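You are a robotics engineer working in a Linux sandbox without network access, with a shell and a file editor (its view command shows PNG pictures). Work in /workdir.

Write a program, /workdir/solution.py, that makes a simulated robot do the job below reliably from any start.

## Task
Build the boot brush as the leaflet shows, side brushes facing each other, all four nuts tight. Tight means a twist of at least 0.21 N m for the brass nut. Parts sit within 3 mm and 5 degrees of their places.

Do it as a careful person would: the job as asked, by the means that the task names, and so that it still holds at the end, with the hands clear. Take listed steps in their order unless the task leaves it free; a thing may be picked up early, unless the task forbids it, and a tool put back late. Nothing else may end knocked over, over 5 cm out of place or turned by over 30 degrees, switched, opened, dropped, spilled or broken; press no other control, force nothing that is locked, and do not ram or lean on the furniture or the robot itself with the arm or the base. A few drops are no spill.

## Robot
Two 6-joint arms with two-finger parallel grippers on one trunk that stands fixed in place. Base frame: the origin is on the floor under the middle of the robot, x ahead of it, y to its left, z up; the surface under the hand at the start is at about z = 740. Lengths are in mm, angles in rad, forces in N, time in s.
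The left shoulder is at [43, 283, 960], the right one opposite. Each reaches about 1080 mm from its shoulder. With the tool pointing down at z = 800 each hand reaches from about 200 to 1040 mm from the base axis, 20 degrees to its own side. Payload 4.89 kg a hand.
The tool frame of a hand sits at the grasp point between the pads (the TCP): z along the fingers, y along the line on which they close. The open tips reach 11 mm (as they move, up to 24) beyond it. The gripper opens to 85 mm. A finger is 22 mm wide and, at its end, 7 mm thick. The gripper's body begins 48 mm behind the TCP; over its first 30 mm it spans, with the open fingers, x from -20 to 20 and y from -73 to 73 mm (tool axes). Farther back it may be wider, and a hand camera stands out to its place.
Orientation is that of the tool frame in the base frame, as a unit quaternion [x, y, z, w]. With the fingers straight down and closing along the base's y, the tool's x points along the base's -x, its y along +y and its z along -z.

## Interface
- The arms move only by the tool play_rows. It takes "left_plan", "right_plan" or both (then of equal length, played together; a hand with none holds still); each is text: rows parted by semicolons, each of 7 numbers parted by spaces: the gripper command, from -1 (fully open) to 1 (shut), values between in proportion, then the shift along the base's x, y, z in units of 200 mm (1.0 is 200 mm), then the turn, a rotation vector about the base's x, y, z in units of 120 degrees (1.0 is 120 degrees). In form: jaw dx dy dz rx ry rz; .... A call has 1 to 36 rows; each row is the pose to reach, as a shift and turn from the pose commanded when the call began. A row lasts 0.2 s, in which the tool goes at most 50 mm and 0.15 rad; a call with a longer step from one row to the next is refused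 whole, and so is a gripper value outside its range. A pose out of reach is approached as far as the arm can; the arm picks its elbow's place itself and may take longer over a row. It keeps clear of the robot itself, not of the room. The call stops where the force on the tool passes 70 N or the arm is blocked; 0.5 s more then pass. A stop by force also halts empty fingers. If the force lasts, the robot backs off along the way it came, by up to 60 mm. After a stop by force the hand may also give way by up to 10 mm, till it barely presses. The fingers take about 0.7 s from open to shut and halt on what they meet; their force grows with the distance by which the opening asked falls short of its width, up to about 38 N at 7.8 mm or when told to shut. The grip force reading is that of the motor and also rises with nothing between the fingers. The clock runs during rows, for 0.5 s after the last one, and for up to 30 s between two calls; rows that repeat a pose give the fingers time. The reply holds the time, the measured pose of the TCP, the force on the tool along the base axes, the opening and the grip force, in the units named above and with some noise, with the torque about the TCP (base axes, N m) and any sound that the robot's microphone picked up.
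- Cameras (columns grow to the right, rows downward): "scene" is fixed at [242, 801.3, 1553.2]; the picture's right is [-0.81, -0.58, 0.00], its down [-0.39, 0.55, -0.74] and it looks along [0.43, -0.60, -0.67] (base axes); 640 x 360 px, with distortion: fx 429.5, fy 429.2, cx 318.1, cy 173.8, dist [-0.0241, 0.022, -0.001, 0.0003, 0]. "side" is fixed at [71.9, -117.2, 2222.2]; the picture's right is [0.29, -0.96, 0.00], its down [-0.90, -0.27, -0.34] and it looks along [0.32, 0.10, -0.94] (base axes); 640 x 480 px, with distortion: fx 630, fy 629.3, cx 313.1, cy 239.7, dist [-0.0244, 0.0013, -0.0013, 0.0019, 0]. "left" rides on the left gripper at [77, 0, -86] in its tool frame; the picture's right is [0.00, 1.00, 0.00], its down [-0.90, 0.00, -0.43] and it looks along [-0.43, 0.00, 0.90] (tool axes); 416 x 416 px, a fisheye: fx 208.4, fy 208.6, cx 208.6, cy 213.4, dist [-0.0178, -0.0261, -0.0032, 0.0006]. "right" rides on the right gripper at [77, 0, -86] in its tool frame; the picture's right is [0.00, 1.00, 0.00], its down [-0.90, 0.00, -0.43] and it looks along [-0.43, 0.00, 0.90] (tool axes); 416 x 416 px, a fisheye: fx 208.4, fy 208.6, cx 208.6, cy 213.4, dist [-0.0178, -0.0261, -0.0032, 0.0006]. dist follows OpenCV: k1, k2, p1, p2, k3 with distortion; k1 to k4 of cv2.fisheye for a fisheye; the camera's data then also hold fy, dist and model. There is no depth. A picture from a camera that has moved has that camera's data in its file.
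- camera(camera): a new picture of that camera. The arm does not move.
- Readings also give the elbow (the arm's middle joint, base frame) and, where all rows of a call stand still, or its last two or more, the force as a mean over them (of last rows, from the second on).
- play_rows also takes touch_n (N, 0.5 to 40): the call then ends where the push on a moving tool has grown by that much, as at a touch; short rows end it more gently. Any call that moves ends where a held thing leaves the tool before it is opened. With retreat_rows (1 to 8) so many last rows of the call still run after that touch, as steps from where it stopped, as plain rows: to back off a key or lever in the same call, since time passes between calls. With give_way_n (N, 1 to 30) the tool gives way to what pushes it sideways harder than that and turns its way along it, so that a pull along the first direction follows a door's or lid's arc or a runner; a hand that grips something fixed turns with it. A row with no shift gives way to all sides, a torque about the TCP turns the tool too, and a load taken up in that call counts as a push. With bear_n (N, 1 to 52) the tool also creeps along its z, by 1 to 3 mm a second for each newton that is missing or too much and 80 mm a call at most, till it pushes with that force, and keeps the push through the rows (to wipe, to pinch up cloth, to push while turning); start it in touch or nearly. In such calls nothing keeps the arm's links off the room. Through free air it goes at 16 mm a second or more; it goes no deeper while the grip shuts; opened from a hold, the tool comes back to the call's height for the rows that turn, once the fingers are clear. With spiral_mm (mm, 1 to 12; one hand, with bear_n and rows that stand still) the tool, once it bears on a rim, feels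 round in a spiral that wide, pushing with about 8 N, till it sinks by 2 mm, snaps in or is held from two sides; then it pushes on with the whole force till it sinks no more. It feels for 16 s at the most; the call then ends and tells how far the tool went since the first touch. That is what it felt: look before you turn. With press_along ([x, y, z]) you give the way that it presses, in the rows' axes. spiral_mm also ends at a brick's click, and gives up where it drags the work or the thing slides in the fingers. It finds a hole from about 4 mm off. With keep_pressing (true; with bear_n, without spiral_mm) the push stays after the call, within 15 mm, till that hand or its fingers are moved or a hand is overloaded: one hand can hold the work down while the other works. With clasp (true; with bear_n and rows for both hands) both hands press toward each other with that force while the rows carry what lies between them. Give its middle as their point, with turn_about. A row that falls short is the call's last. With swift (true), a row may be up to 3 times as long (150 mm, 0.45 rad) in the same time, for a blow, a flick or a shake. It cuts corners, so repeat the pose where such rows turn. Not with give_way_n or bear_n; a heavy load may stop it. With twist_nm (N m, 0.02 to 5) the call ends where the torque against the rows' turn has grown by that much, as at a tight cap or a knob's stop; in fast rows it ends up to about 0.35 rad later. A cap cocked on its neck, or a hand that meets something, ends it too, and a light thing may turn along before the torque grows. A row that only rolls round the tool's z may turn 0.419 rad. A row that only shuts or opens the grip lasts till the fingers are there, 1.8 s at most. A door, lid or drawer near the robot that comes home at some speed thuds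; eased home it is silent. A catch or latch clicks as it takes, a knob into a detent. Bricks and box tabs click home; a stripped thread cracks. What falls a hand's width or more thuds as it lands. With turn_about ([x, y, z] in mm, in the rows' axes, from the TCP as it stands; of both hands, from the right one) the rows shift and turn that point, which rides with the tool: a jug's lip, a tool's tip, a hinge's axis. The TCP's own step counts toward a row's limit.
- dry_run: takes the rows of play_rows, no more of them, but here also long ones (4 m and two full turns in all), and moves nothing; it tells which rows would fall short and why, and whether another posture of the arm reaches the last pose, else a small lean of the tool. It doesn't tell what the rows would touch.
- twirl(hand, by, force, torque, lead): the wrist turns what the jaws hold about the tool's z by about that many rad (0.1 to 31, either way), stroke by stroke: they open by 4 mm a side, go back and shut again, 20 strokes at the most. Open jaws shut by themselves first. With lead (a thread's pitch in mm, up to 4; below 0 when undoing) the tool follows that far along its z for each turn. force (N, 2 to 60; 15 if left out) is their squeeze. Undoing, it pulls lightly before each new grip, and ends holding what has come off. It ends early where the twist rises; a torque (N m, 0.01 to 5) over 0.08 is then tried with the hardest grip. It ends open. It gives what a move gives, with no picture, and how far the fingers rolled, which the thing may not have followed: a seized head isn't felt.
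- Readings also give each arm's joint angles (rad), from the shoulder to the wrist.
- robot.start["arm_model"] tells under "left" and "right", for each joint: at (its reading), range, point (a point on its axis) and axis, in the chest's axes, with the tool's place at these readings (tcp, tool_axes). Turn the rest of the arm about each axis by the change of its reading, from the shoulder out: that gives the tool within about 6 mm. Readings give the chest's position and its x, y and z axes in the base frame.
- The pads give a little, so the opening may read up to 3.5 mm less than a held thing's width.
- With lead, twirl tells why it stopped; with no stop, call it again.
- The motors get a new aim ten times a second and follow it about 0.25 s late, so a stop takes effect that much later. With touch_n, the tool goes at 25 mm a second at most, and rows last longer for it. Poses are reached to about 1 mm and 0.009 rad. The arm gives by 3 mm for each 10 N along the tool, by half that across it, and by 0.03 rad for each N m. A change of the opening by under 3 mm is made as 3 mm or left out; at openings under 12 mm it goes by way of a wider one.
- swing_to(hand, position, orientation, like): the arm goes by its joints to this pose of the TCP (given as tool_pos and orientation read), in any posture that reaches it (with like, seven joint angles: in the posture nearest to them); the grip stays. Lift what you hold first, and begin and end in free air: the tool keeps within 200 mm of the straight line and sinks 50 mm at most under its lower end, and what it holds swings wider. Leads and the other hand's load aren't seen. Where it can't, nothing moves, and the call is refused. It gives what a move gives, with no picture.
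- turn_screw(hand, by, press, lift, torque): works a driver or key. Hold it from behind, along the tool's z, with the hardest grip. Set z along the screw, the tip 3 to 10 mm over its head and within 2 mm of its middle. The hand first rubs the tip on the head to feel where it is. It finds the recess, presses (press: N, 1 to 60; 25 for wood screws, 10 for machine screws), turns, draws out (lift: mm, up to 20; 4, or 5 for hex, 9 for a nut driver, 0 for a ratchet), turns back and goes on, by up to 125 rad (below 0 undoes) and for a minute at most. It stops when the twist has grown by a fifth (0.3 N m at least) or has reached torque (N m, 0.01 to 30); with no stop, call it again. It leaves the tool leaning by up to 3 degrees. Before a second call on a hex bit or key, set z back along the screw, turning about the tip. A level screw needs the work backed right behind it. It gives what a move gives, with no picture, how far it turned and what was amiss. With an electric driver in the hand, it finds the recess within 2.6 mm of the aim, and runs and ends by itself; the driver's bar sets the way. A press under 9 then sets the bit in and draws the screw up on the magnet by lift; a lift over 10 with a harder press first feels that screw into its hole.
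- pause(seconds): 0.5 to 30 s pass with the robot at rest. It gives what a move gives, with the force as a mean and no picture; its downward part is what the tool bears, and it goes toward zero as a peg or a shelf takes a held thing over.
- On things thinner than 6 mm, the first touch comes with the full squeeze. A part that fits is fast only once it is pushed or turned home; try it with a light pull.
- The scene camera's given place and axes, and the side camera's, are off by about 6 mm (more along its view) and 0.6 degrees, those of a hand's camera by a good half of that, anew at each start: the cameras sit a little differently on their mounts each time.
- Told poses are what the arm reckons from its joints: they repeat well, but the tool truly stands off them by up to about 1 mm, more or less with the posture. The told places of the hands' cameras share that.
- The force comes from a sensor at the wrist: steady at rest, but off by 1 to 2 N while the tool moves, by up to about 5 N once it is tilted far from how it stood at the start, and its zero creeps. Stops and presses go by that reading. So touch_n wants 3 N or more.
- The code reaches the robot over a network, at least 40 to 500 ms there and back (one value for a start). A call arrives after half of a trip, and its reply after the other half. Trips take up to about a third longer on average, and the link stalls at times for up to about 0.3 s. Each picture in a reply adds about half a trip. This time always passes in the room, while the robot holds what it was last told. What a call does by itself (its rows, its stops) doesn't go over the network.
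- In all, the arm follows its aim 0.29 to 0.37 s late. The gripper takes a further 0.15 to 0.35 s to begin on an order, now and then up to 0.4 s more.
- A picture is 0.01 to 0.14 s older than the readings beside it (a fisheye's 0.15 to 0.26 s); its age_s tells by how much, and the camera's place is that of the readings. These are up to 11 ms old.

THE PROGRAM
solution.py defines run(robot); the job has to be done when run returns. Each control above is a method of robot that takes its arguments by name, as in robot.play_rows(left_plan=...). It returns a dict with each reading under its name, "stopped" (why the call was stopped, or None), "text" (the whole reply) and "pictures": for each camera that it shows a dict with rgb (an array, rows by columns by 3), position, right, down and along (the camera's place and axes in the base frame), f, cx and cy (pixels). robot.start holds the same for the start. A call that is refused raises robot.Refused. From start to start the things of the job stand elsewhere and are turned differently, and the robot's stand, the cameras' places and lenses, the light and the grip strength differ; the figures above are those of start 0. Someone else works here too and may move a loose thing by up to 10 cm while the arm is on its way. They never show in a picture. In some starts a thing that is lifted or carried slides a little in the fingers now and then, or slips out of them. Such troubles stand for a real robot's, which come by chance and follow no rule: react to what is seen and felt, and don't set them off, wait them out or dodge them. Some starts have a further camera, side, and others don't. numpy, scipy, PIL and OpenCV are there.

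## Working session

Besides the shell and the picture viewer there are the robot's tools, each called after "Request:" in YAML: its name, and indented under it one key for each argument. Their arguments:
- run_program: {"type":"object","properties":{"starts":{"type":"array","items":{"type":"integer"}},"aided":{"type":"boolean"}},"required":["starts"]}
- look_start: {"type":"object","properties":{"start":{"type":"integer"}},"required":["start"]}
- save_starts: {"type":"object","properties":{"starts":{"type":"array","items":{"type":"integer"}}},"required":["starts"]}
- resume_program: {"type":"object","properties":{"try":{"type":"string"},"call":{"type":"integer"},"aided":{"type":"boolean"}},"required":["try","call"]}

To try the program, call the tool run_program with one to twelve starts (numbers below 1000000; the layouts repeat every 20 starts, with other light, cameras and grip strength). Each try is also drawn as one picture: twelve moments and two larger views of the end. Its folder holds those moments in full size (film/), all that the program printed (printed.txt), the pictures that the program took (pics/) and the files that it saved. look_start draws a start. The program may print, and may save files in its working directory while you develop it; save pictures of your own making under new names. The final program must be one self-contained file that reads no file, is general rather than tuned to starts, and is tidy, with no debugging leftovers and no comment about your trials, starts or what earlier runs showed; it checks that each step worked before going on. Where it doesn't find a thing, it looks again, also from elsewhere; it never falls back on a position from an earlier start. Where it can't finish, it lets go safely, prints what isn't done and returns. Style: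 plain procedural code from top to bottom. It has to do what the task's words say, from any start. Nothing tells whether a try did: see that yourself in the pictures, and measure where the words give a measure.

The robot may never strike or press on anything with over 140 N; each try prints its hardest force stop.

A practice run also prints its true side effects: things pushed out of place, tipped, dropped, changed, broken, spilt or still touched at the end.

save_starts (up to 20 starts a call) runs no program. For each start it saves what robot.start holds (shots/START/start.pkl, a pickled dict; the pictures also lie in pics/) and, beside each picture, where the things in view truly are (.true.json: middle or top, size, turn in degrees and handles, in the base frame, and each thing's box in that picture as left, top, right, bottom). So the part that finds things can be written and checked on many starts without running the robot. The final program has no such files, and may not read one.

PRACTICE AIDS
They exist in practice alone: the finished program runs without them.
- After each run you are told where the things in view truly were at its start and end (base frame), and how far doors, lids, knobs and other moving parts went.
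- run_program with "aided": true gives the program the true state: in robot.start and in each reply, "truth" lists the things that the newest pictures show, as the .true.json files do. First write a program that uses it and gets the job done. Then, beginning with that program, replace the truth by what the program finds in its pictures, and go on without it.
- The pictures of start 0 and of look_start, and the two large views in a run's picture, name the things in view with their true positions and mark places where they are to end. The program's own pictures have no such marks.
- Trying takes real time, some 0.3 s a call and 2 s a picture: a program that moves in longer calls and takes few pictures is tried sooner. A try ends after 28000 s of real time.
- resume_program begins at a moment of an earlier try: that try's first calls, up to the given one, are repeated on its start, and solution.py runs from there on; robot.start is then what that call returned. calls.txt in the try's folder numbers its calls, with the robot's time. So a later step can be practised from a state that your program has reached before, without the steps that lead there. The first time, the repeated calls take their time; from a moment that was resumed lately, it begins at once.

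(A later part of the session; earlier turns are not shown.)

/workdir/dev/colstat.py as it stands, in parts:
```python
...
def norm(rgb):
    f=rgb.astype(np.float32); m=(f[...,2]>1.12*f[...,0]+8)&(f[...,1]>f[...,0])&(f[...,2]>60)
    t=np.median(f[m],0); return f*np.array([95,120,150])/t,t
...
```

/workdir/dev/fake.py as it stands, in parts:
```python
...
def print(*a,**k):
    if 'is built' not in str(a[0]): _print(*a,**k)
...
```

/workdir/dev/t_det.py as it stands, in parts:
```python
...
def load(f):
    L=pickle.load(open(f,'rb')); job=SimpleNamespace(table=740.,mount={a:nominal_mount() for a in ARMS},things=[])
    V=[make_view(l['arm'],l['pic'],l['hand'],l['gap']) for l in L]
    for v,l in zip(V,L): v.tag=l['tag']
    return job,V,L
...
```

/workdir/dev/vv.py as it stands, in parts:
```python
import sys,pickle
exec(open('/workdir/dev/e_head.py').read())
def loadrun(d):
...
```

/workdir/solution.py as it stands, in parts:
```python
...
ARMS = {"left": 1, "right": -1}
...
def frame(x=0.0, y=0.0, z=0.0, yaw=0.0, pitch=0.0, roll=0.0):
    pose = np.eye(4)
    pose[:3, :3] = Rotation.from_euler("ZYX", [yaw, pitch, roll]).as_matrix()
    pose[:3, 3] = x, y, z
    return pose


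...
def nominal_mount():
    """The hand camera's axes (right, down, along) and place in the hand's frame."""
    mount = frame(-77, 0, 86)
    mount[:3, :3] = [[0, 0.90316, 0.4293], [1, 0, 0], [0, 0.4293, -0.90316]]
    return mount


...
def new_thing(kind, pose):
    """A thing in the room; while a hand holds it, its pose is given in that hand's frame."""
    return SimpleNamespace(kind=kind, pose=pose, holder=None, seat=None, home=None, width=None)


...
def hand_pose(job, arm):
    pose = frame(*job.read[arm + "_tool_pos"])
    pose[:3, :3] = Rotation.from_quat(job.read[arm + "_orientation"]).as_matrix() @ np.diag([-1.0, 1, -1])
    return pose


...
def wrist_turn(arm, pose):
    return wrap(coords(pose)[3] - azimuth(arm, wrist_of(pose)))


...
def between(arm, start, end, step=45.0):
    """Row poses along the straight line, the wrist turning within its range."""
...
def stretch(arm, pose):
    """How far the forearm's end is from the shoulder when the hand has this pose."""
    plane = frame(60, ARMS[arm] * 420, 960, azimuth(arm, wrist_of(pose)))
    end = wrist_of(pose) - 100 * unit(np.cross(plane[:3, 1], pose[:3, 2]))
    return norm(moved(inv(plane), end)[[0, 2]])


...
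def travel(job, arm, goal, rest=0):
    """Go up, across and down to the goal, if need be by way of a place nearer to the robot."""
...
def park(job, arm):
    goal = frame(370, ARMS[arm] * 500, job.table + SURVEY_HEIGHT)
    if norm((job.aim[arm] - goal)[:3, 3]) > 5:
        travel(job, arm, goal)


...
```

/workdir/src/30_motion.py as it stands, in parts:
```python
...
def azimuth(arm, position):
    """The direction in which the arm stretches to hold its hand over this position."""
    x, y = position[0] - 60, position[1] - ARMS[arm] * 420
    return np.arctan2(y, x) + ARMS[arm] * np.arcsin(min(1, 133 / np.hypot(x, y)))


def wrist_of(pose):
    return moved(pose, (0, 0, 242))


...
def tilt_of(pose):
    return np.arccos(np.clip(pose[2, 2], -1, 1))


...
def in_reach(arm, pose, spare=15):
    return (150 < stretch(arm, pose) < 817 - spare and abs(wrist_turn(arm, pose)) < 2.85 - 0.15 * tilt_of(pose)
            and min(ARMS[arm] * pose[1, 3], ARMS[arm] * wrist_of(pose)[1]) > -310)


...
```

View /workdir/dev/m.png

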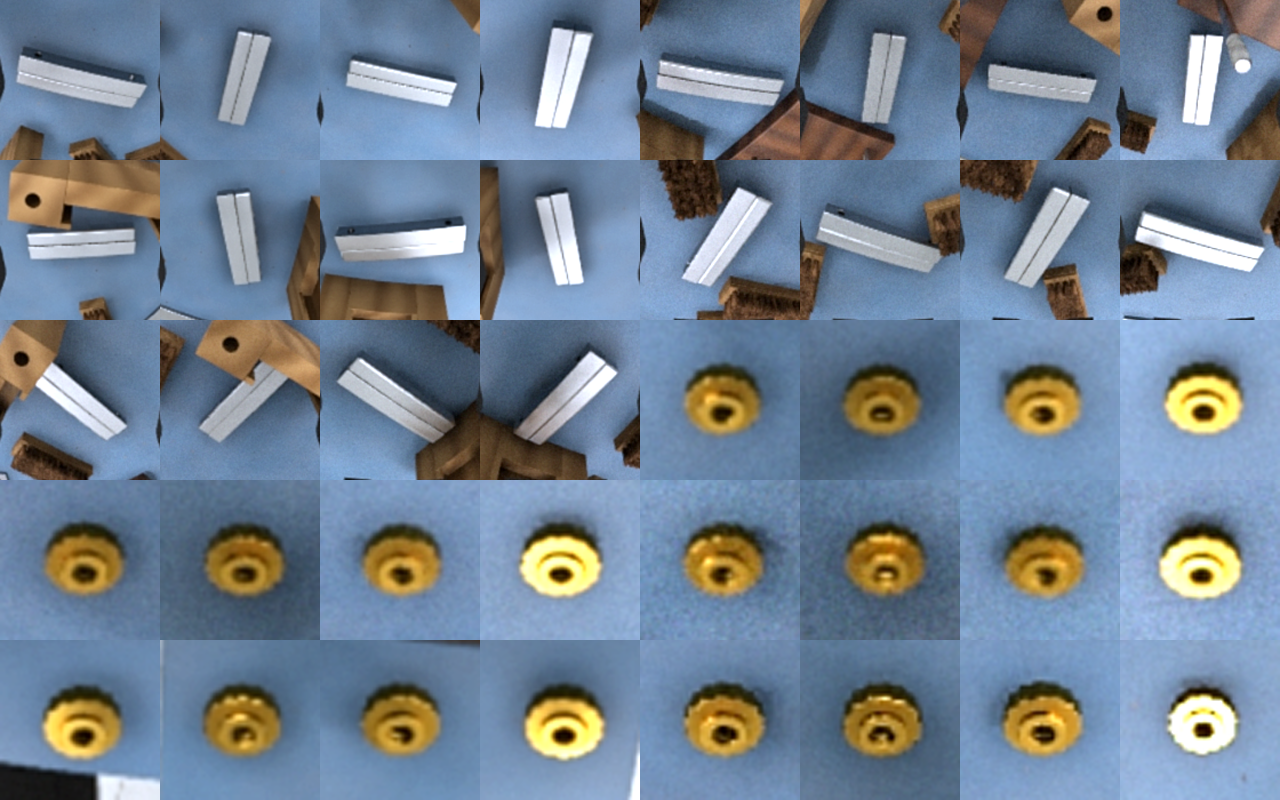

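```bash
cd /workdir && cat > dev/h_dry.py <<'E'


def dry(job, arm, poses):
    aim, rows = job.aim[arm], []
    for pose in poses:
        turn = Rotation.from_matrix(pose[:3, :3] @ aim[:3, :3].T).as_rotvec() / (2 * np.pi / 3)
        rows.append(" ".join(f"{v:.5f}" for v in (job.jaw[arm], *(pose - aim)[:3, 3] / 200, *turn)))
    return job.robot.dry_run(**{arm + "_plan": ";".join(rows)})
def run(robot):
    import pickle
    base = new_thing("base", frame(z=-1000))
    job = SimpleNamespace(robot=robot, read=robot.start, table=740.0, top=[], walls=[], base=base, things=[base], known=False, calibrated={}, flaws=[],
                          mount={arm: nominal_mount() for arm in ARMS}, jaw={arm: -1.0 for arm in ARMS})
    job.aim = {arm: hand_pose(job, arm) for arm in ARMS}
    park(job, 'right'); travel(job, 'left', frame(520, 250, 1000))
    rng = np.random.default_rng(0); out = []
    while len(out) < 900:
        near = len(out) < 350
        x, y, z = (rng.uniform(170, 400), rng.uniform(-310, 650), rng.uniform(770, 1100)) if near else (rng.uniform(260, 900), rng.uniform(-310, 650), rng.uniform(765, 1000))
        P = frame(x, y, z, rng.uniform(-3.2, 3.2), 0 if near else rng.choice([-1, 1]) * rng.uniform(.5, 1.1), 0)
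        if not (100 < stretch('left', P) < 830 and abs(wrist_turn('left', P)) < 2.8): continue
        way = between('left', job.aim['left'], P, 45); way = way[len(way) // 8::max(1, len(way) // 8)][:10] + [P]
        try: r = dry(job, 'left', way)
        except robot.Refused as e: r = dict(text='REFUSED ' + str(e))
        out.append((P, len(way), {k: v for k, v in r.items() if k != 'pictures'}))
    pickle.dump(out, open('dry.pkl', 'wb'))
    print(out[0][2])
E
cat src/*.py dev/h_dry.py > solution.py
```

```text
(no output)
```

Request:
run_program:
  starts: [2]
  aided: true

```text
start 2: the program ran to its end; ended at 465 s after 902 calls; force stops 0; side effects: none; picture: runs/018_start2/film.png
truly, at the start (base frame, mm): boot brush base middle [475.0, 80.0, 817.0], turned -90.0 degrees; sole brush middle [299.0, 30.0, 760.0], turned 66.0 degrees; sole brush middle [435.0, 323.0, 760.0], turned -75.0 degrees; sole brush middle [531.0, 278.0, 760.0], turned 101.0 degrees; heel bar middle [346.0, 301.0, 757.0], turned 84.0 degrees; wooden cheek middle [474.0, -111.0, 792.0], turned -62.0 degrees; side brush middle [351.0, -222.0, 769.0], turned -84.0 degrees; top rail middle [404.0, -315.0, 744.0], turned 106.0 degrees; wooden cheek middle [562.0, 437.0, 792.0], turned 95.0 degrees; side brush middle [673.0, -255.0, 769.0], turned -35.0 degrees; top rail middle [635.0, 562.0, 744.0], turned 77.0 degrees; brass nut middle [311.0, -67.0, 747.0], turned -22.0 degrees; brass nut middle [627.0, -138.0, 747.0], turned -95.0 degrees; brass nut middle [487.0, -230.0, 747.0], turned -22.0 degrees; brass nut middle [284.0, -133.0, 747.0], turned 19.0 degrees; boot brush leaflet middle [806.0, 52.0, 873.0], turned -87.0 degrees
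truly, at the end (base frame, mm): boot brush base middle [475.0, 80.0, 817.0], turned -90.0 degrees; sole brush middle [299.0, 30.0, 760.0], turned 66.0 degrees; sole brush middle [435.0, 323.0, 760.0], turned -75.0 degrees; sole brush middle [531.0, 278.0, 760.0], turned 101.0 degrees; heel bar middle [346.0, 301.0, 757.0], turned 84.0 degrees; wooden cheek middle [474.0, -111.0, 792.0], turned -62.0 degrees; side brush middle [351.0, -222.0, 769.0], turned -84.0 degrees; top rail middle [404.0, -315.0, 744.0], turned 106.0 degrees; wooden cheek middle [562.0, 437.0, 792.0], turned 95.0 degrees; side brush middle [673.0, -255.0, 769.0], turned -35.0 degrees; top rail middle [635.0, 562.0, 744.0], turned 77.0 degrees; brass nut middle [311.0, -67.0, 747.0], turned -22.0 degrees; brass nut middle [627.0, -138.0, 747.0], turned -95.0 degrees; brass nut middle [487.0, -230.0, 747.0], turned -22.0 degrees; brass nut middle [284.0, -133.0, 747.0], turned 19.0 degrees; boot brush leaflet middle [806.0, 52.0, 873.0], turned -87.0 degrees
{'stopped': None, 'text': 'every row is in reach', 'every row is in reach': '', 'truth': [{'name': 'boot brush base', 'centre': [475.0, 80.0, 817.0], 'size': [250.0, 200.0, 154.0], 'yaw': -90.0, 'tilt': 0, 'foot_top_z': [740.0, 894.0]}, {'name': 'sole brush', 'centre': [299.0, 30.0, 760.0], 'size': [110.0, 36.0, 41.0], 'yaw': 66.0, 'tilt': 0, 'foot_top_z': [740.0, 781.0]}, {'name': 'sole brush', 'centre': [435.0, 323.0, 760.0], 'size': [110.0, 36.0, 41.0], 'yaw': -75.0, 'tilt': 0, 'foot_top_z': [740.0, 781.0]}, {'name': 'sole brush', 'centre': [531.0, 278.0, 760.0], 'size': [110.0, 36.0, 41.0], 'yaw': 101.0, 'tilt': 0, 'foot_top_z': [740.0, 781.0]}, {'name': 'heel bar', 'centre': [346.0, 301.0, 757.0], 'size': [120.0, 16.0, 34.0], 'yaw': 84.0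, 'tilt': 0, 'foot_top_z': [740.0, 774.0]}, {'name': 'wooden cheek', 'centre': [474.0, -111.0, 792.0], 'size': [32.0, 140.0, 105.0], 'yaw': -62.0, 'tilt': 0, 'foot_top_z': [740.0, 845.0]}, {'name': 'side brush', 'centre': [351.0, -222.0, 769.0], 'size': [44.0, 72.0, 59.0], 'yaw': -84.0, 'tilt': 0, 'foot_top_z': [740.0, 799.0]}, {'name': 'top rail', 'centre': [404.0, -315.0, 744.0], 'size': [32.0, 140.0, 8.0], 'yaw': 106.0, 'tilt': 0, 'foot_top_z': [740.0, 748.0]}, {'name': 'wooden cheek', 'centre': [562.0, 437.0, 792.0], 'size': [32.0, 140.0, 105.0], 'yaw': 95.0, 'tilt': 0, 'foot_top_z': [740.0, 845.0]}, {'name': 'side brush', 'centre': [673.0, -255.0, 769.0], 'size': [44.0, 72.0, 59.0], 'yaw': -35.0, 'tilt': 0, 'foot_top_z': [740.0, 799.0]}, {'name': 'top rail', 'centre': [635.0, 562.0, 744.0], 'size': [32.0, 140.0, 8.0], 'yaw': 77.0, 'tilt': 0, 'foot_top_z': [740.0, 748.0]}, {'name': 'brass nut', 'centre': [311.0, -67.0, 747.0], 'size': [30.0, 30.0, 14.0], 'yaw': -22.0, 'tilt': 0, 'foot_top_z': [740.0, 754.0]}, {'name': 'brass nut', 'centre': [627.0, -138.0, 747.0], 'size': [30.0, 30.0, 14.0], 'yaw': -95.0, 'tilt': 0, 'foot_top_z': [740.0, 754.0]}, {'name': 'brass nut', 'centre': [487.0, -230.0, 747.0], 'size': [30.0, 30.0, 14.0], 'yaw': -22.0, 'tilt': 0, 'foot_top_z': [740.0, 754.0]}, {'name': 'brass nut', 'centre': [284.0, -133.0, 747.0], 'size': [30.0, 30.0, 14.0], 'yaw': 19.0, 'tilt': 0, 'foot_top_z': [740.0, 754.0]}, {'name': 'boot brush leaflet', 'centre': [806.0, 52.0, 873.0], 'size': [420.0, 193.0, 265.0], 'yaw': -87.0, 'tilt': 0, 'foot_top_z': [740.0, 1005.0]}]}
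```

```bash
cd /workdir && python3 - <<'E'
import re,collections
exec(open('/workdir/dev/e_head.py').read())
D=pickle.load(open('runs/018_start2/dry.pkl','rb'))
bad=[(P,n,r['text']) for P,n,r in D if r['text']!='every row is in reach']
print(len(bad)); print(collections.Counter(re.sub(r'[-\d.]+','#',t)[:230] for P,n,t in bad).most_common(8))
def f(P): return '%s w%s st %.0f turn %.1f az %.2f tilt %.0f'%(P[:3,3].round(),wrist_of(P).round(),stretch('left',P),wrist_turn('left',P),azimuth('left',wrist_of(P)),np.degrees(tilt_of(P)))
for P,n,t in bad:
    if in_reach('left',P): print(f(P),n,'|',t[:110])
E
```

```text
133
[("left hand would fall short: row #, # (row #: the arm would meet the robot's body; short by # mm and # rad; no clear posture reaches the last pose from here; it does with the tool turned by [#, #, #] rad about the base axes)", 26), ('left hand would fall short: row #, # (row #: joint # at its end (# is at the shoulder); short by # mm and # rad; another posture of the arm reaches the last pose)', 18), ('left hand would fall short: row # (row #: joint # at its end (# is at the shoulder); short by # mm and # rad; another posture of the arm reaches the last pose)', 17), ("left hand would fall short: row # (row #: the arm would meet the robot's body; short by # mm and # rad; no clear posture reaches the last pose from here; it does with the tool turned by [#, #, #] rad about the base axes)", 17), ("left hand would fall short: row #, #, # (row #: the arm would meet the robot's body; short by # mm and # rad; no clear posture reaches the last pose from here; it does with the tool turned by [#, #, #] rad about the base axes)", 11), ('left hand would fall short: row #, #, # (row #: joint # at its end (# is at the shoulder); short by # mm and # rad; another posture of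 the arm reaches the last pose)', 6), ('left hand would fall short: row #, # (row #: joint # at its end (# is at the shoulder); short by # mm and # rad; no clear posture reaches the last pose from here; it does with the tool turned by [#, #, #] rad about the base axes)', 5), ('left hand would fall short: row #, # (row #: the arm would meet the other arm; short by # mm and # rad; no clear posture reaches the last pose from here; it does with the tool turned by [#, #, #] rad about the base axes)', 5)]
[ 177. -191.  991.] w[ 177. -191. 1233.] st 576 turn 2.1 az -1.17 tilt 0 11 | left hand would fall short: row 11 (row 11: the arm would meet the other arm; short by 34.0 mm and 0.07 rad; n
[ 312.   58. 1099.] w[ 312.   58. 1341.] st 498 turn -2.5 az -0.66 tilt 0 9 | left hand would fall short: row 9 (row 9: joint 6 at its end (1 is at the shoulder); short by 2.0 mm and 0.663
[201. 383. 943.] w[ 201.  383. 1185.] st 229 turn -2.1 az 0.89 tilt 0 8 | left hand would fall short: row 7, 8 (row 7: the arm would meet the robot's body; short by 41.0 mm and 0.017 r
[ 254. -209.  978.] w[ 254. -209. 1220.] st 603 turn -2.5 az -1.07 tilt 0 10 | left hand would fall short: row 9, 10 (row 9: joint 6 at its end (1 is at the shoulder); short by 9.0 mm and 0
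[ 196.  390. 1076.] w[ 196.  390. 1318.] st 363 turn 2.0 az 1.04 tilt 0 9 | left hand would fall short: row 8, 9 (row 8: the arm would meet the robot's body; short by 4.0 mm and 0.07 rad
[ 173.  519. 1094.] w[ 173.  519. 1336.] st 377 turn 1.1 az 1.80 tilt 0 8 | left hand would fall short: row 7, 8 (row 7: the arm would meet the robot's body; short by 40.0 mm and 0.401 r
[ 280.  -87. 1035.] w[ 280.  -87. 1277.] st 539 turn -2.7 az -0.92 tilt 0 10 | left hand would fall short: row 8, 9, 10 (row 8: joint 6 at its end (1 is at the shoulder); short by 7.0 mm an
[179. 393. 973.] w[ 179.  393. 1215.] st 274 turn 1.9 az 1.35 tilt 0 9 | left hand would fall short: row 7, 8, 9 (row 7: the arm would meet the robot's body; short by 11.0 mm and 0.10
[258. 103. 931.] w[ 258.  103. 1173.] st 328 turn -2.6 az -0.65 tilt 0 9 | left hand would fall short: row 9 (row 9: joint 6 at its end (1 is at the shoulder); short by 4.0 mm and 0.611
[ 334. -150.  901.] w[ 334. -150. 1143.] st 549 turn -2.7 az -0.91 tilt 0 10 | left hand would fall short: row 8, 9, 10 (row 8: joint 6 at its end (1 is at the shoulder); short by 8.0 mm an
[ 171.  432. 1093.] w[ 171.  432. 1335.] st 388 turn -1.1 az 1.68 tilt 0 9 | left hand would fall short: row 8, 9 (row 8: the arm would meet the robot's body; short by 31.0 mm and 0.419 r
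[215. 466. 931.] w[ 215.  466. 1173.] st 213 turn 1.9 az 1.25 tilt 0 9 | left hand would fall short: row 7, 8, 9 (row 7: the arm would meet the robot's body; short by 12.0 mm and 0.12
[ 202.  366. 1041.] w[ 202.  366. 1283.] st 324 turn 2.4 az 0.70 tilt 0 9 | left hand would fall short: row 9 (row 9: the arm would meet the robot's body; short by 8.0 mm and 0.122 rad; 
[ 364.   97. 1093.] w[ 364.   97. 1335.] st 495 turn -2.7 az -0.51 tilt 0 9 | left hand would fall short: row 9 (row 9: joint 6 at its end (1 is at the shoulder); short by 3.0 mm and 0.471
[ 288. -287.  824.] w[ 288. -287. 1066.] st 640 turn -2.8 az -1.08 tilt 0 8 | left hand would fall short: row 7, 8 (row 7: joint 6 at its end (1 is at the shoulder); short by 10.0 mm and 0
[ 173.  374. 1007.] w[ 173.  374. 1249.] st 305 turn -0.3 az 1.19 tilt 0 10 | left hand would fall short: row 9, 10 (row 9: the arm would meet the robot's body; short by 41.0 mm and 0.559 
[ 261.  642. 1075.] w[ 261.  642. 1317.] st 395 turn 2.8 az 1.30 tilt 0 9 | left hand would fall short: row 7, 8, 9 (row 7: joint 6 at its end (1 is at the shoulder); short by 9.0 mm and
[ 187. -293.  961.] w[ 187. -293. 1203.] st 658 turn -0.8 az -1.21 tilt 0 9 | left hand would fall short: row 7, 8, 9 (row 7: the arm would meet the other arm; short by 16.0 mm and 0.052 r
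[223. 409. 982.] w[ 223.  409. 1224.] st 264 turn 0.6 az 0.88 tilt 0 9 | left hand would fall short: row 9 (row 9: the arm would meet the robot's body; short by 14.0 mm and 0.14 rad; 
[195. 290. 907.] w[ 195.  290. 1149.] st 191 turn 0.7 az 0.02 tilt 0 8 | left hand would fall short: row 7, 8 (row 7: the arm would meet the robot's body; short by 12.0 mm and 0.035 r
[286. 473. 842.] w[ 286.  473. 1084.] st 153 turn 2.7 az 0.84 tilt 0 9 | left hand would fall short: row 8, 9 (row 8: joint 6 at its end (1 is at the shoulder); short by 6.0 mm and 0.
[173. 154. 830.] w[ 173.  154. 1072.] st 193 turn -2.6 az -0.69 tilt 0 10 | left hand would fall short: row 10 (row 10: joint 6 at its end (1 is at the shoulder); short by 5.0 mm and 0.6
[ 198. -237.  946.] w[ 198. -237. 1188.] st 603 turn -1.0 az -1.16 tilt 0 9 | left hand would fall short: row 8, 9 (row 8: the arm would meet the other arm; short by 14.0 mm and 0.052 rad;
[171. 382. 993.] w[ 171.  382. 1235.] st 293 turn -0.2 az 1.24 tilt 0 8 | left hand would fall short: row 7, 8 (row 7: the arm would meet the robot's body; short by 9.0 mm and 0.052 ra
[ 187. -301.  867.] w[ 187. -301. 1109.] st 638 turn 0.6 az -1.21 tilt 0 11 | left hand would fall short: row 11 (row 11: the arm would meet the other arm; short by 123.0 mm and 0.07 rad; 
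[ 178.  638. 1040.] w[ 178.  638. 1282.] st 340 turn 2.2 az 1.64 tilt 0 9 | left hand would fall short: row 8, 9 (row 8: joint 6 at its end (1 is at the shoulder); short by 12.0 mm and 1
[ 244. -161. 1097.] w[ 244. -161. 1339.] st 624 turn -2.6 az -1.04 tilt 0 10 | left hand would fall short: row 9, 10 (row 9: joint 6 at its end (1 is at the shoulder); short by 8.0 mm and 0
[ 189.  322. 1006.] w[ 189.  322. 1248.] st 289 turn -1.1 az 0.31 tilt 0 9 | left hand would fall short: row 8, 9 (row 8: the arm would meet the robot's body; short by 26.0 mm and 0.0 rad
[ 181.  467. 1069.] w[ 181.  467. 1311.] st 365 turn -0.3 az 1.94 tilt 0 9 | left hand would fall short: row 8, 9 (row 8: the arm would meet the robot's body; short by 23.0 mm and 0.209 r
[ 346.    4. 1053.] w[ 346.    4. 1295.] st 512 turn -2.5 az -0.70 tilt 0 9 | left hand would fall short: row 8, 9 (row 8: joint 6 at its end (1 is at the shoulder); short by 5.0 mm and 0.
[218. 291. 934.] w[ 218.  291. 1176.] st 223 turn -2.0 az 0.03 tilt 0 8 | left hand would fall short: row 8 (row 8: the arm would meet the robot's body; short by 4.0 mm and 0.017 rad; 
[ 226. -286.  987.] w[ 226. -286. 1229.] st 670 turn 0.6 az -1.16 tilt 0 11 | left hand would fall short: row 11 (row 11: the arm would meet the other arm; short by 64.0 mm and 0.035 rad; 
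[254. 498. 937.] w[ 254.  498. 1179.] st 227 turn 2.6 az 1.07 tilt 0 9 | left hand would fall short: row 8, 9 (row 8: joint 6 at its end (1 is at the shoulder); short by 7.0 mm and 0.
[ 248. -310.  929.] w[ 248. -310. 1171.] st 676 turn 1.8 az -1.14 tilt 0 11 | left hand would fall short: row 11 (row 11: the arm would meet the other arm; short by 89.0 mm and 0.14 rad; n
[259. 472. 861.] w[ 259.  472. 1103.] st 154 turn 0.4 az 0.96 tilt 0 10 | left hand would fall short: row 9, 10 (row 9: the arm would meet the robot's body; short by 32.0 mm and 0.192 
[173. 485. 934.] w[ 173.  485. 1176.] st 238 turn -2.5 az 2.09 tilt 0 9 | left hand would fall short: row 7, 8, 9 (row 7: the arm would meet the robot's body; short by 41.0 mm and 0.03
[181. -54. 792.] w[ 181.  -54. 1034.] st 378 turn -1.9 az -1.05 tilt 0 8 | left hand would fall short: row 8 (row 8: the arm would meet the robot's body; short by 10.0 mm and 0.07 rad; 
[ 297. -134.  795.] w[ 297. -134. 1037.] st 493 turn -2.7 az -0.94 tilt 0 10 | left hand would fall short: row 9, 10 (row 9: joint 6 at its end (1 is at the shoulder); short by 7.0 mm and 0
[ 179. -129.  800.] w[ 179. -129. 1042.] st 454 turn 0.1 az -1.12 tilt 0 11 | left hand would fall short: row 11 (row 11: the arm would meet the robot's body; short by 34.0 mm and 0.052 ra
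[226. 482. 913.] w[ 226.  482. 1155.] st 196 turn 1.0 az 1.21 tilt 0 10 | left hand would fall short: row 9, 10 (row 9: the arm would meet the robot's body; short by 12.0 mm and 0.105 
[230. 525. 876.] w[ 230.  525. 1118.] st 166 turn -1.4 az 1.28 tilt 0 10 | left hand would fall short: row 9, 10 (row 9: the arm would meet the robot's body; short by 33.0 mm and 0.07 r
[ 204. -259. 1044.] w[ 204. -259. 1286.] st 667 turn 0.5 az -1.17 tilt 0 11 | left hand would fall short: row 11 (row 11: the arm would meet the other arm; short by 55.0 mm and 0.035 rad; 
[197. 475. 884.] w[ 197.  475. 1126.] st 170 turn -0.3 az 1.50 tilt 0 9 | left hand would fall short: row 7, 8, 9 (row 7: the arm would meet the robot's body; short by 38.0 mm and 0.19
[ 309. -217. 1058.] w[ 309. -217. 1300.] st 664 turn -2.3 az -1.00 tilt 0 9 | left hand would fall short: row 9 (row 9: joint 6 at its end (1 is at the shoulder); short by 6.0 mm and 0.873
[172. 442. 897.] w[ 172.  442. 1139.] st 205 turn 2.0 az 1.77 tilt 0 9 | left hand would fall short: row 7, 8, 9 (row 7: the arm would meet the robot's body; short by 42.0 mm and 0.45
[183. -82. 950.] w[ 183.  -82. 1192.] st 462 turn -2.8 az -1.07 tilt 0 11 | left hand would fall short: row 9, 10, 11 (row 9: joint 6 at its end (1 is at the shoulder); short by 6.0 mm a
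[266.  28. 783.] w[ 266.   28. 1025.] st 329 turn -2.4 az -0.78 tilt 0 9 | left hand would fall short: row 9 (row 9: joint 6 at its end (1 is at the shoulder); short by 3.0 mm and 0.803
[ 187. -286.  841.] w[ 187. -286. 1083.] st 617 turn -1.1 az -1.21 tilt 0 10 | left hand would fall short: row 9, 10 (row 9: the arm would meet the other arm; short by 64.0 mm and 0.209 rad
[ 384.   -2. 1048.] w[ 384.   -2. 1290.] st 530 turn -2.7 az -0.66 tilt 0 9 | left hand would fall short: row 8, 9 (row 8: joint 6 at its end (1 is at the shoulder); short by 5.0 mm and 0.
[ 254. -126. 1000.] w[ 254. -126. 1242.] st 543 turn -2.2 az -1.00 tilt 0 9 | left hand would fall short: row 9 (row 9: joint 6 at its end (1 is at the shoulder); short by 4.0 mm and 1.03 
[225. 626. 797.] w[ 225.  626. 1039.] st 150 turn 2.6 az 1.42 tilt 0 9 | left hand would fall short: row 7, 8, 9 (row 7: joint 6 at its end (1 is at the shoulder); short by 12.0 mm an
[ 202. -232.  921.] w[ 202. -232. 1163.] st 590 turn -0.1 az -1.16 tilt 0 11 | left hand would fall short: row 11 (row 11: the arm would meet the other arm; short by 60.0 mm and 0.087 rad; 
[182. -96. 797.] w[ 182.  -96. 1039.] st 421 turn -1.2 az -1.09 tilt 0 9 | left hand would fall short: row 8, 9 (row 8: the arm would meet the robot's body; short by 10.0 mm and 0.035 r
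[199.  48. 849.] w[ 199.   48. 1091.] st 303 turn -2.3 az -0.87 tilt 0 9 | left hand would fall short: row 9 (row 9: joint 6 at its end (1 is at the shoulder); short by 6.0 mm and 0.89 
[178. 640. 851.] w[ 178.  640. 1093.] st 173 turn 1.7 az 1.64 tilt 0 8 | left hand would fall short: row 8 (row 8: joint 6 at its end (1 is at the shoulder); short by 13.0 mm and 1.48
[ 224. -143.  898.] w[ 224. -143. 1140.] st 504 turn 2.2 az -1.06 tilt 0 11 | left hand would fall short: row 11 (row 11: the arm would meet the other arm; short by 4.0 mm and 0.017 rad; n
[ 178.  403. 1031.] w[ 178.  403. 1273.] st 328 turn 1.5 az 1.43 tilt 0 9 | left hand would fall short: row 8, 9 (row 8: the arm would meet the robot's body; short by 36.0 mm and 0.506 r
[178. 470. 881.] w[ 178.  470. 1123.] st 191 turn -0.9 az 1.97 tilt 0 9 | left hand would fall short: row 7, 8, 9 (row 7: the arm would meet the robot's body; short by 7.0 mm and 0.017
[204. 526. 937.] w[ 204.  526. 1179.] st 220 turn 1.4 az 1.48 tilt 0 9 | left hand would fall short: row 7, 8, 9 (row 7: the arm would meet the robot's body; short by 21.0 mm and 0.19
[ 368. -298.  834.] w[ 368. -298. 1076.] st 680 turn -2.2 az -0.99 tilt 0 10 | left hand would fall short: row 9, 10 (row 9: joint 6 at its end (1 is at the shoulder); short by 11.0 mm and 
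[ 173.  351. 1097.] w[ 173.  351. 1339.] st 392 turn 2.6 az 1.02 tilt 0 9 | left hand would fall short: row 8, 9 (row 8: joint 6 at its end (1 is at the shoulder); short by 6.0 mm and 0.
[208. 460. 980.] w[ 208.  460. 1222.] st 263 turn 1.6 az 1.31 tilt 0 9 | left hand would fall short: row 8, 9 (row 8: the arm would meet the robot's body; short by 31.0 mm and 0.367 r
[244. 567. 968.] w[ 244.  567. 1210.] st 267 turn 2.4 az 1.28 tilt 0 9 | left hand would fall short: row 8, 9 (row 8: joint 6 at its end (1 is at the shoulder); short by 8.0 mm and 0.
[396. 613. 771.] w[ 396.  613. 1013.] st 269 turn 2.7 az 0.87 tilt 0 10 | left hand would fall short: row 9, 10 (row 9: joint 6 at its end (1 is at the shoulder); short by 5.0 mm and 0
[ 363. -153.  941.] w[ 363. -153. 1183.] st 579 turn -2.5 az -0.88 tilt 0 9 | left hand would fall short: row 9 (row 9: joint 6 at its end (1 is at the shoulder); short by 5.0 mm and 0.75 
[ 247.  -71. 1070.] w[ 247.  -71. 1312.] st 539 turn -2.2 az -0.95 tilt 0 9 | left hand would fall short: row 8, 9 (row 8: joint 6 at its end (1 is at the shoulder); short by 11.0 mm and 0
[218. 547. 921.] w[ 218.  547. 1163.] st 210 turn 0.3 az 1.39 tilt 0 11 | left hand would fall short: row 10, 11 (row 10: the arm would meet the robot's body; short by 23.0 mm and 0.14
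[ 508. -255.  927.] w[ 323. -220. 1079.] st 606 turn -2.3 az -0.99 tilt 51 9 | left hand would fall short: row 8, 9 (row 8: joint 6 at its end (1 is at the shoulder); short by 8.0 mm and 0.
[314. 634. 788.] w[314. 441. 933.] st 165 turn 0.9 az 0.63 tilt 53 11 | left hand would fall short: row 6, 7, 8, 9, 10, 11 (row 6: the arm would meet the robot's body; short by 10.0 
[344. 106. 780.] w[210. 127. 981.] st 217 turn -2.6 az -0.68 tilt 34 11 | left hand would fall short: row 10, 11 (row 10: joint 6 at its end (1 is at the shoulder); short by 3.0 mm and
[492. -44. 832.] w[ 329.  -11. 1008.] st 413 turn -2.6 az -0.75 tilt 44 9 | left hand would fall short: row 8, 9 (row 8: joint 6 at its end (1 is at the shoulder); short by 4.0 mm and 0.
[722.  28. 897.] w[ 573. -114. 1024.] st 634 turn 1.4 az -0.63 tilt 58 11 | left hand would fall short: row 11 (row 11: the arm would meet the robot's body; short by 6.0 mm and 0.017 rad
[630.  34. 943.] w[ 421.   48. 1064.] st 447 turn -2.7 az -0.54 tilt 60 9 | left hand would fall short: row 9 (row 9: joint 6 at its end (1 is at the shoulder); short by 2.0 mm and 0.314
[301. 439. 856.] w[250. 637. 985.] st 225 turn -2.7 az 1.33 tilt 58 11 | left hand would fall short: row 9, 10, 11 (row 9: the arm would meet the robot's body; short by 17.0 mm and 0.
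[273. 393. 991.] w[ 175.  463. 1201.] st 298 turn 0.6 az 1.93 tilt 30 10 | left hand would fall short: row 9, 10 (row 9: the arm would meet the robot's body; short by 20.0 mm and 0.209 
[366. 367. 771.] w[200. 261. 911.] st 154 turn 0.7 az -0.17 tilt 54 11 | left hand would fall short: row 9, 10, 11 (row 9: the arm would meet the robot's body; short by 20.0 mm and 0.
[411. 401. 974.] w[ 333.  203. 1090.] st 250 turn -1.7 az -0.28 tilt 61 9 | left hand would fall short: row 8, 9 (row 8: the arm would meet the robot's body; short by 7.0 mm and 0.087 ra
[ 331. -198.  844.] w[ 453. -204. 1053.] st 647 turn -2.4 az -0.83 tilt 30 10 | left hand would fall short: row 10 (row 10: joint 6 at its end (1 is at the shoulder); short by 5.0 mm and 0.8
[488. 551. 883.] w[ 353.  505. 1078.] st 201 turn 2.7 az 0.73 tilt 36 8 | left hand would fall short: row 7, 8 (row 7: joint 6 at its end (1 is at the shoulder); short by 6.0 mm and 0.
[ 287. -290.  782.] w[ 176. -118.  910.] st 499 turn 0.1 az -1.11 tilt 58 9 | left hand would fall short: row 8, 9 (row 8: the arm would meet the robot's body; short by 16.0 mm and 0.035 r
[349.  12. 827.] w[ 214.   52. 1024.] st 291 turn -2.6 az -0.84 tilt 36 8 | left hand would fall short: row 8 (row 8: joint 6 at its end (1 is at the shoulder); short by 4.0 mm and 0.471
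[603. 467. 826.] w[555. 258. 939.] st 412 turn -1.7 az -0.06 tilt 62 11 | left hand would fall short: row 11 (row 11: the arm would meet the robot's body; short by 16.0 mm and 0.122 ra
[ 706. -155.  813.] w[ 533. -278.  929.] st 738 turn 1.4 az -0.82 tilt 61 11 | left hand would fall short: row 11 (row 11: the arm would meet the robot's body; short by 32.0 mm and 0.087 ra
[617. -74. 824.] w[408. -72. 947.] st 534 turn -2.4 az -0.73 tilt 60 9 | left hand would fall short: row 9 (row 9: joint 6 at its end (1 is at the shoulder); short by 2.0 mm and 0.471
[332. 361. 922.] w[ 284.  525. 1093.] st 226 turn -2.3 az 1.01 tilt 45 9 | left hand would fall short: row 9 (row 9: the arm would meet the robot's body; short by 8.0 mm and 0.052 rad; 
[ 675. -113.  774.] w[ 501. -237.  888.] st 690 turn -1.7 az -0.81 tilt 62 10 | left hand would fall short: row 10 (row 10: the arm would meet the robot's body; short by 21.0 mm and 0.122 ra
[341. 322. 807.] w[311. 510. 955.] st 166 turn -2.3 az 0.87 tilt 52 10 | left hand would fall short: row 7, 8, 9, 10 (row 7: the arm would meet the robot's body; short by 17.0 mm and 
[291. 528. 958.] w[ 135.  590. 1132.] st 232 turn 0.8 az 1.95 tilt 44 8 | left hand would fall short: row 7, 8 (row 7: the arm would meet the robot's body; short by 17.0 mm and 0.157 r
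[327.  86. 953.] w[ 186.  121. 1147.] st 250 turn -2.6 az -0.75 tilt 37 8 | left hand would fall short: row 8 (row 8: joint 6 at its end (1 is at the shoulder); short by 4.0 mm and 0.401
[ 273. -173.  948.] w[ 167. -257. 1149.] st 612 turn -1.3 az -1.22 tilt 34 9 | left hand would fall short: row 8, 9 (row 8: the arm would meet the other arm; short by 6.0 mm and 0.035 rad; 
```

```bash
cd /workdir && python3 - <<'E'
exec(open('/workdir/dev/e_head.py').read())
D=pickle.load(open('runs/018_start2/dry.pkl','rb'))
def rule(P,a,b,c,t):
    w=wrist_of(P); ends=[w,P[:3,3]]
    return c<stretch('left',P)<802 and norm(w[:2]-(60,420))>a and min(norm(e[:2]-(60,-420)) for e in ends)>b and min(e[0] for e in ends)>200 and tilt_of(P)<t and abs(wrist_turn('left',P))<2.85-.15*tilt_of(P)
R=[(P,r['text']) for P,n,r in D if abs(wrist_turn('left',P)+azimuth('left',wrist_of(P)))<3.05]
for a,b,c,t in [(230,330,170,.96),(250,340,170,.96),(250,340,200,.9),(270,340,170,.96)]:
    ok=[(P,x) for P,x in R if rule(P,a,b,c,t)]; print(a,b,c,t,len(ok),'of',sum(x.startswith('every') for P,x in R))
    for P,x in ok:
        if not x.startswith('every'): print('   ',P[:3,3].round(),wrist_of(P).round(),'st %.0f tilt %.0f turn %.1f'%(stretch('left',P),np.degrees(tilt_of(P)),wrist_turn('left',P)),x[28:130])
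E
```

```text
230 330 170 0.96 555 of 751
    [332. 361. 922.] [ 284.  525. 1093.] st 226 tilt 45 turn -2.3 row 9 (row 9: the arm would meet the robot's body; short by 8.0 mm and 0.052 rad; no clear posture rea
250 340 170 0.96 541 of 751
250 340 200 0.9 498 of 751
270 340 170 0.96 524 of 751
```

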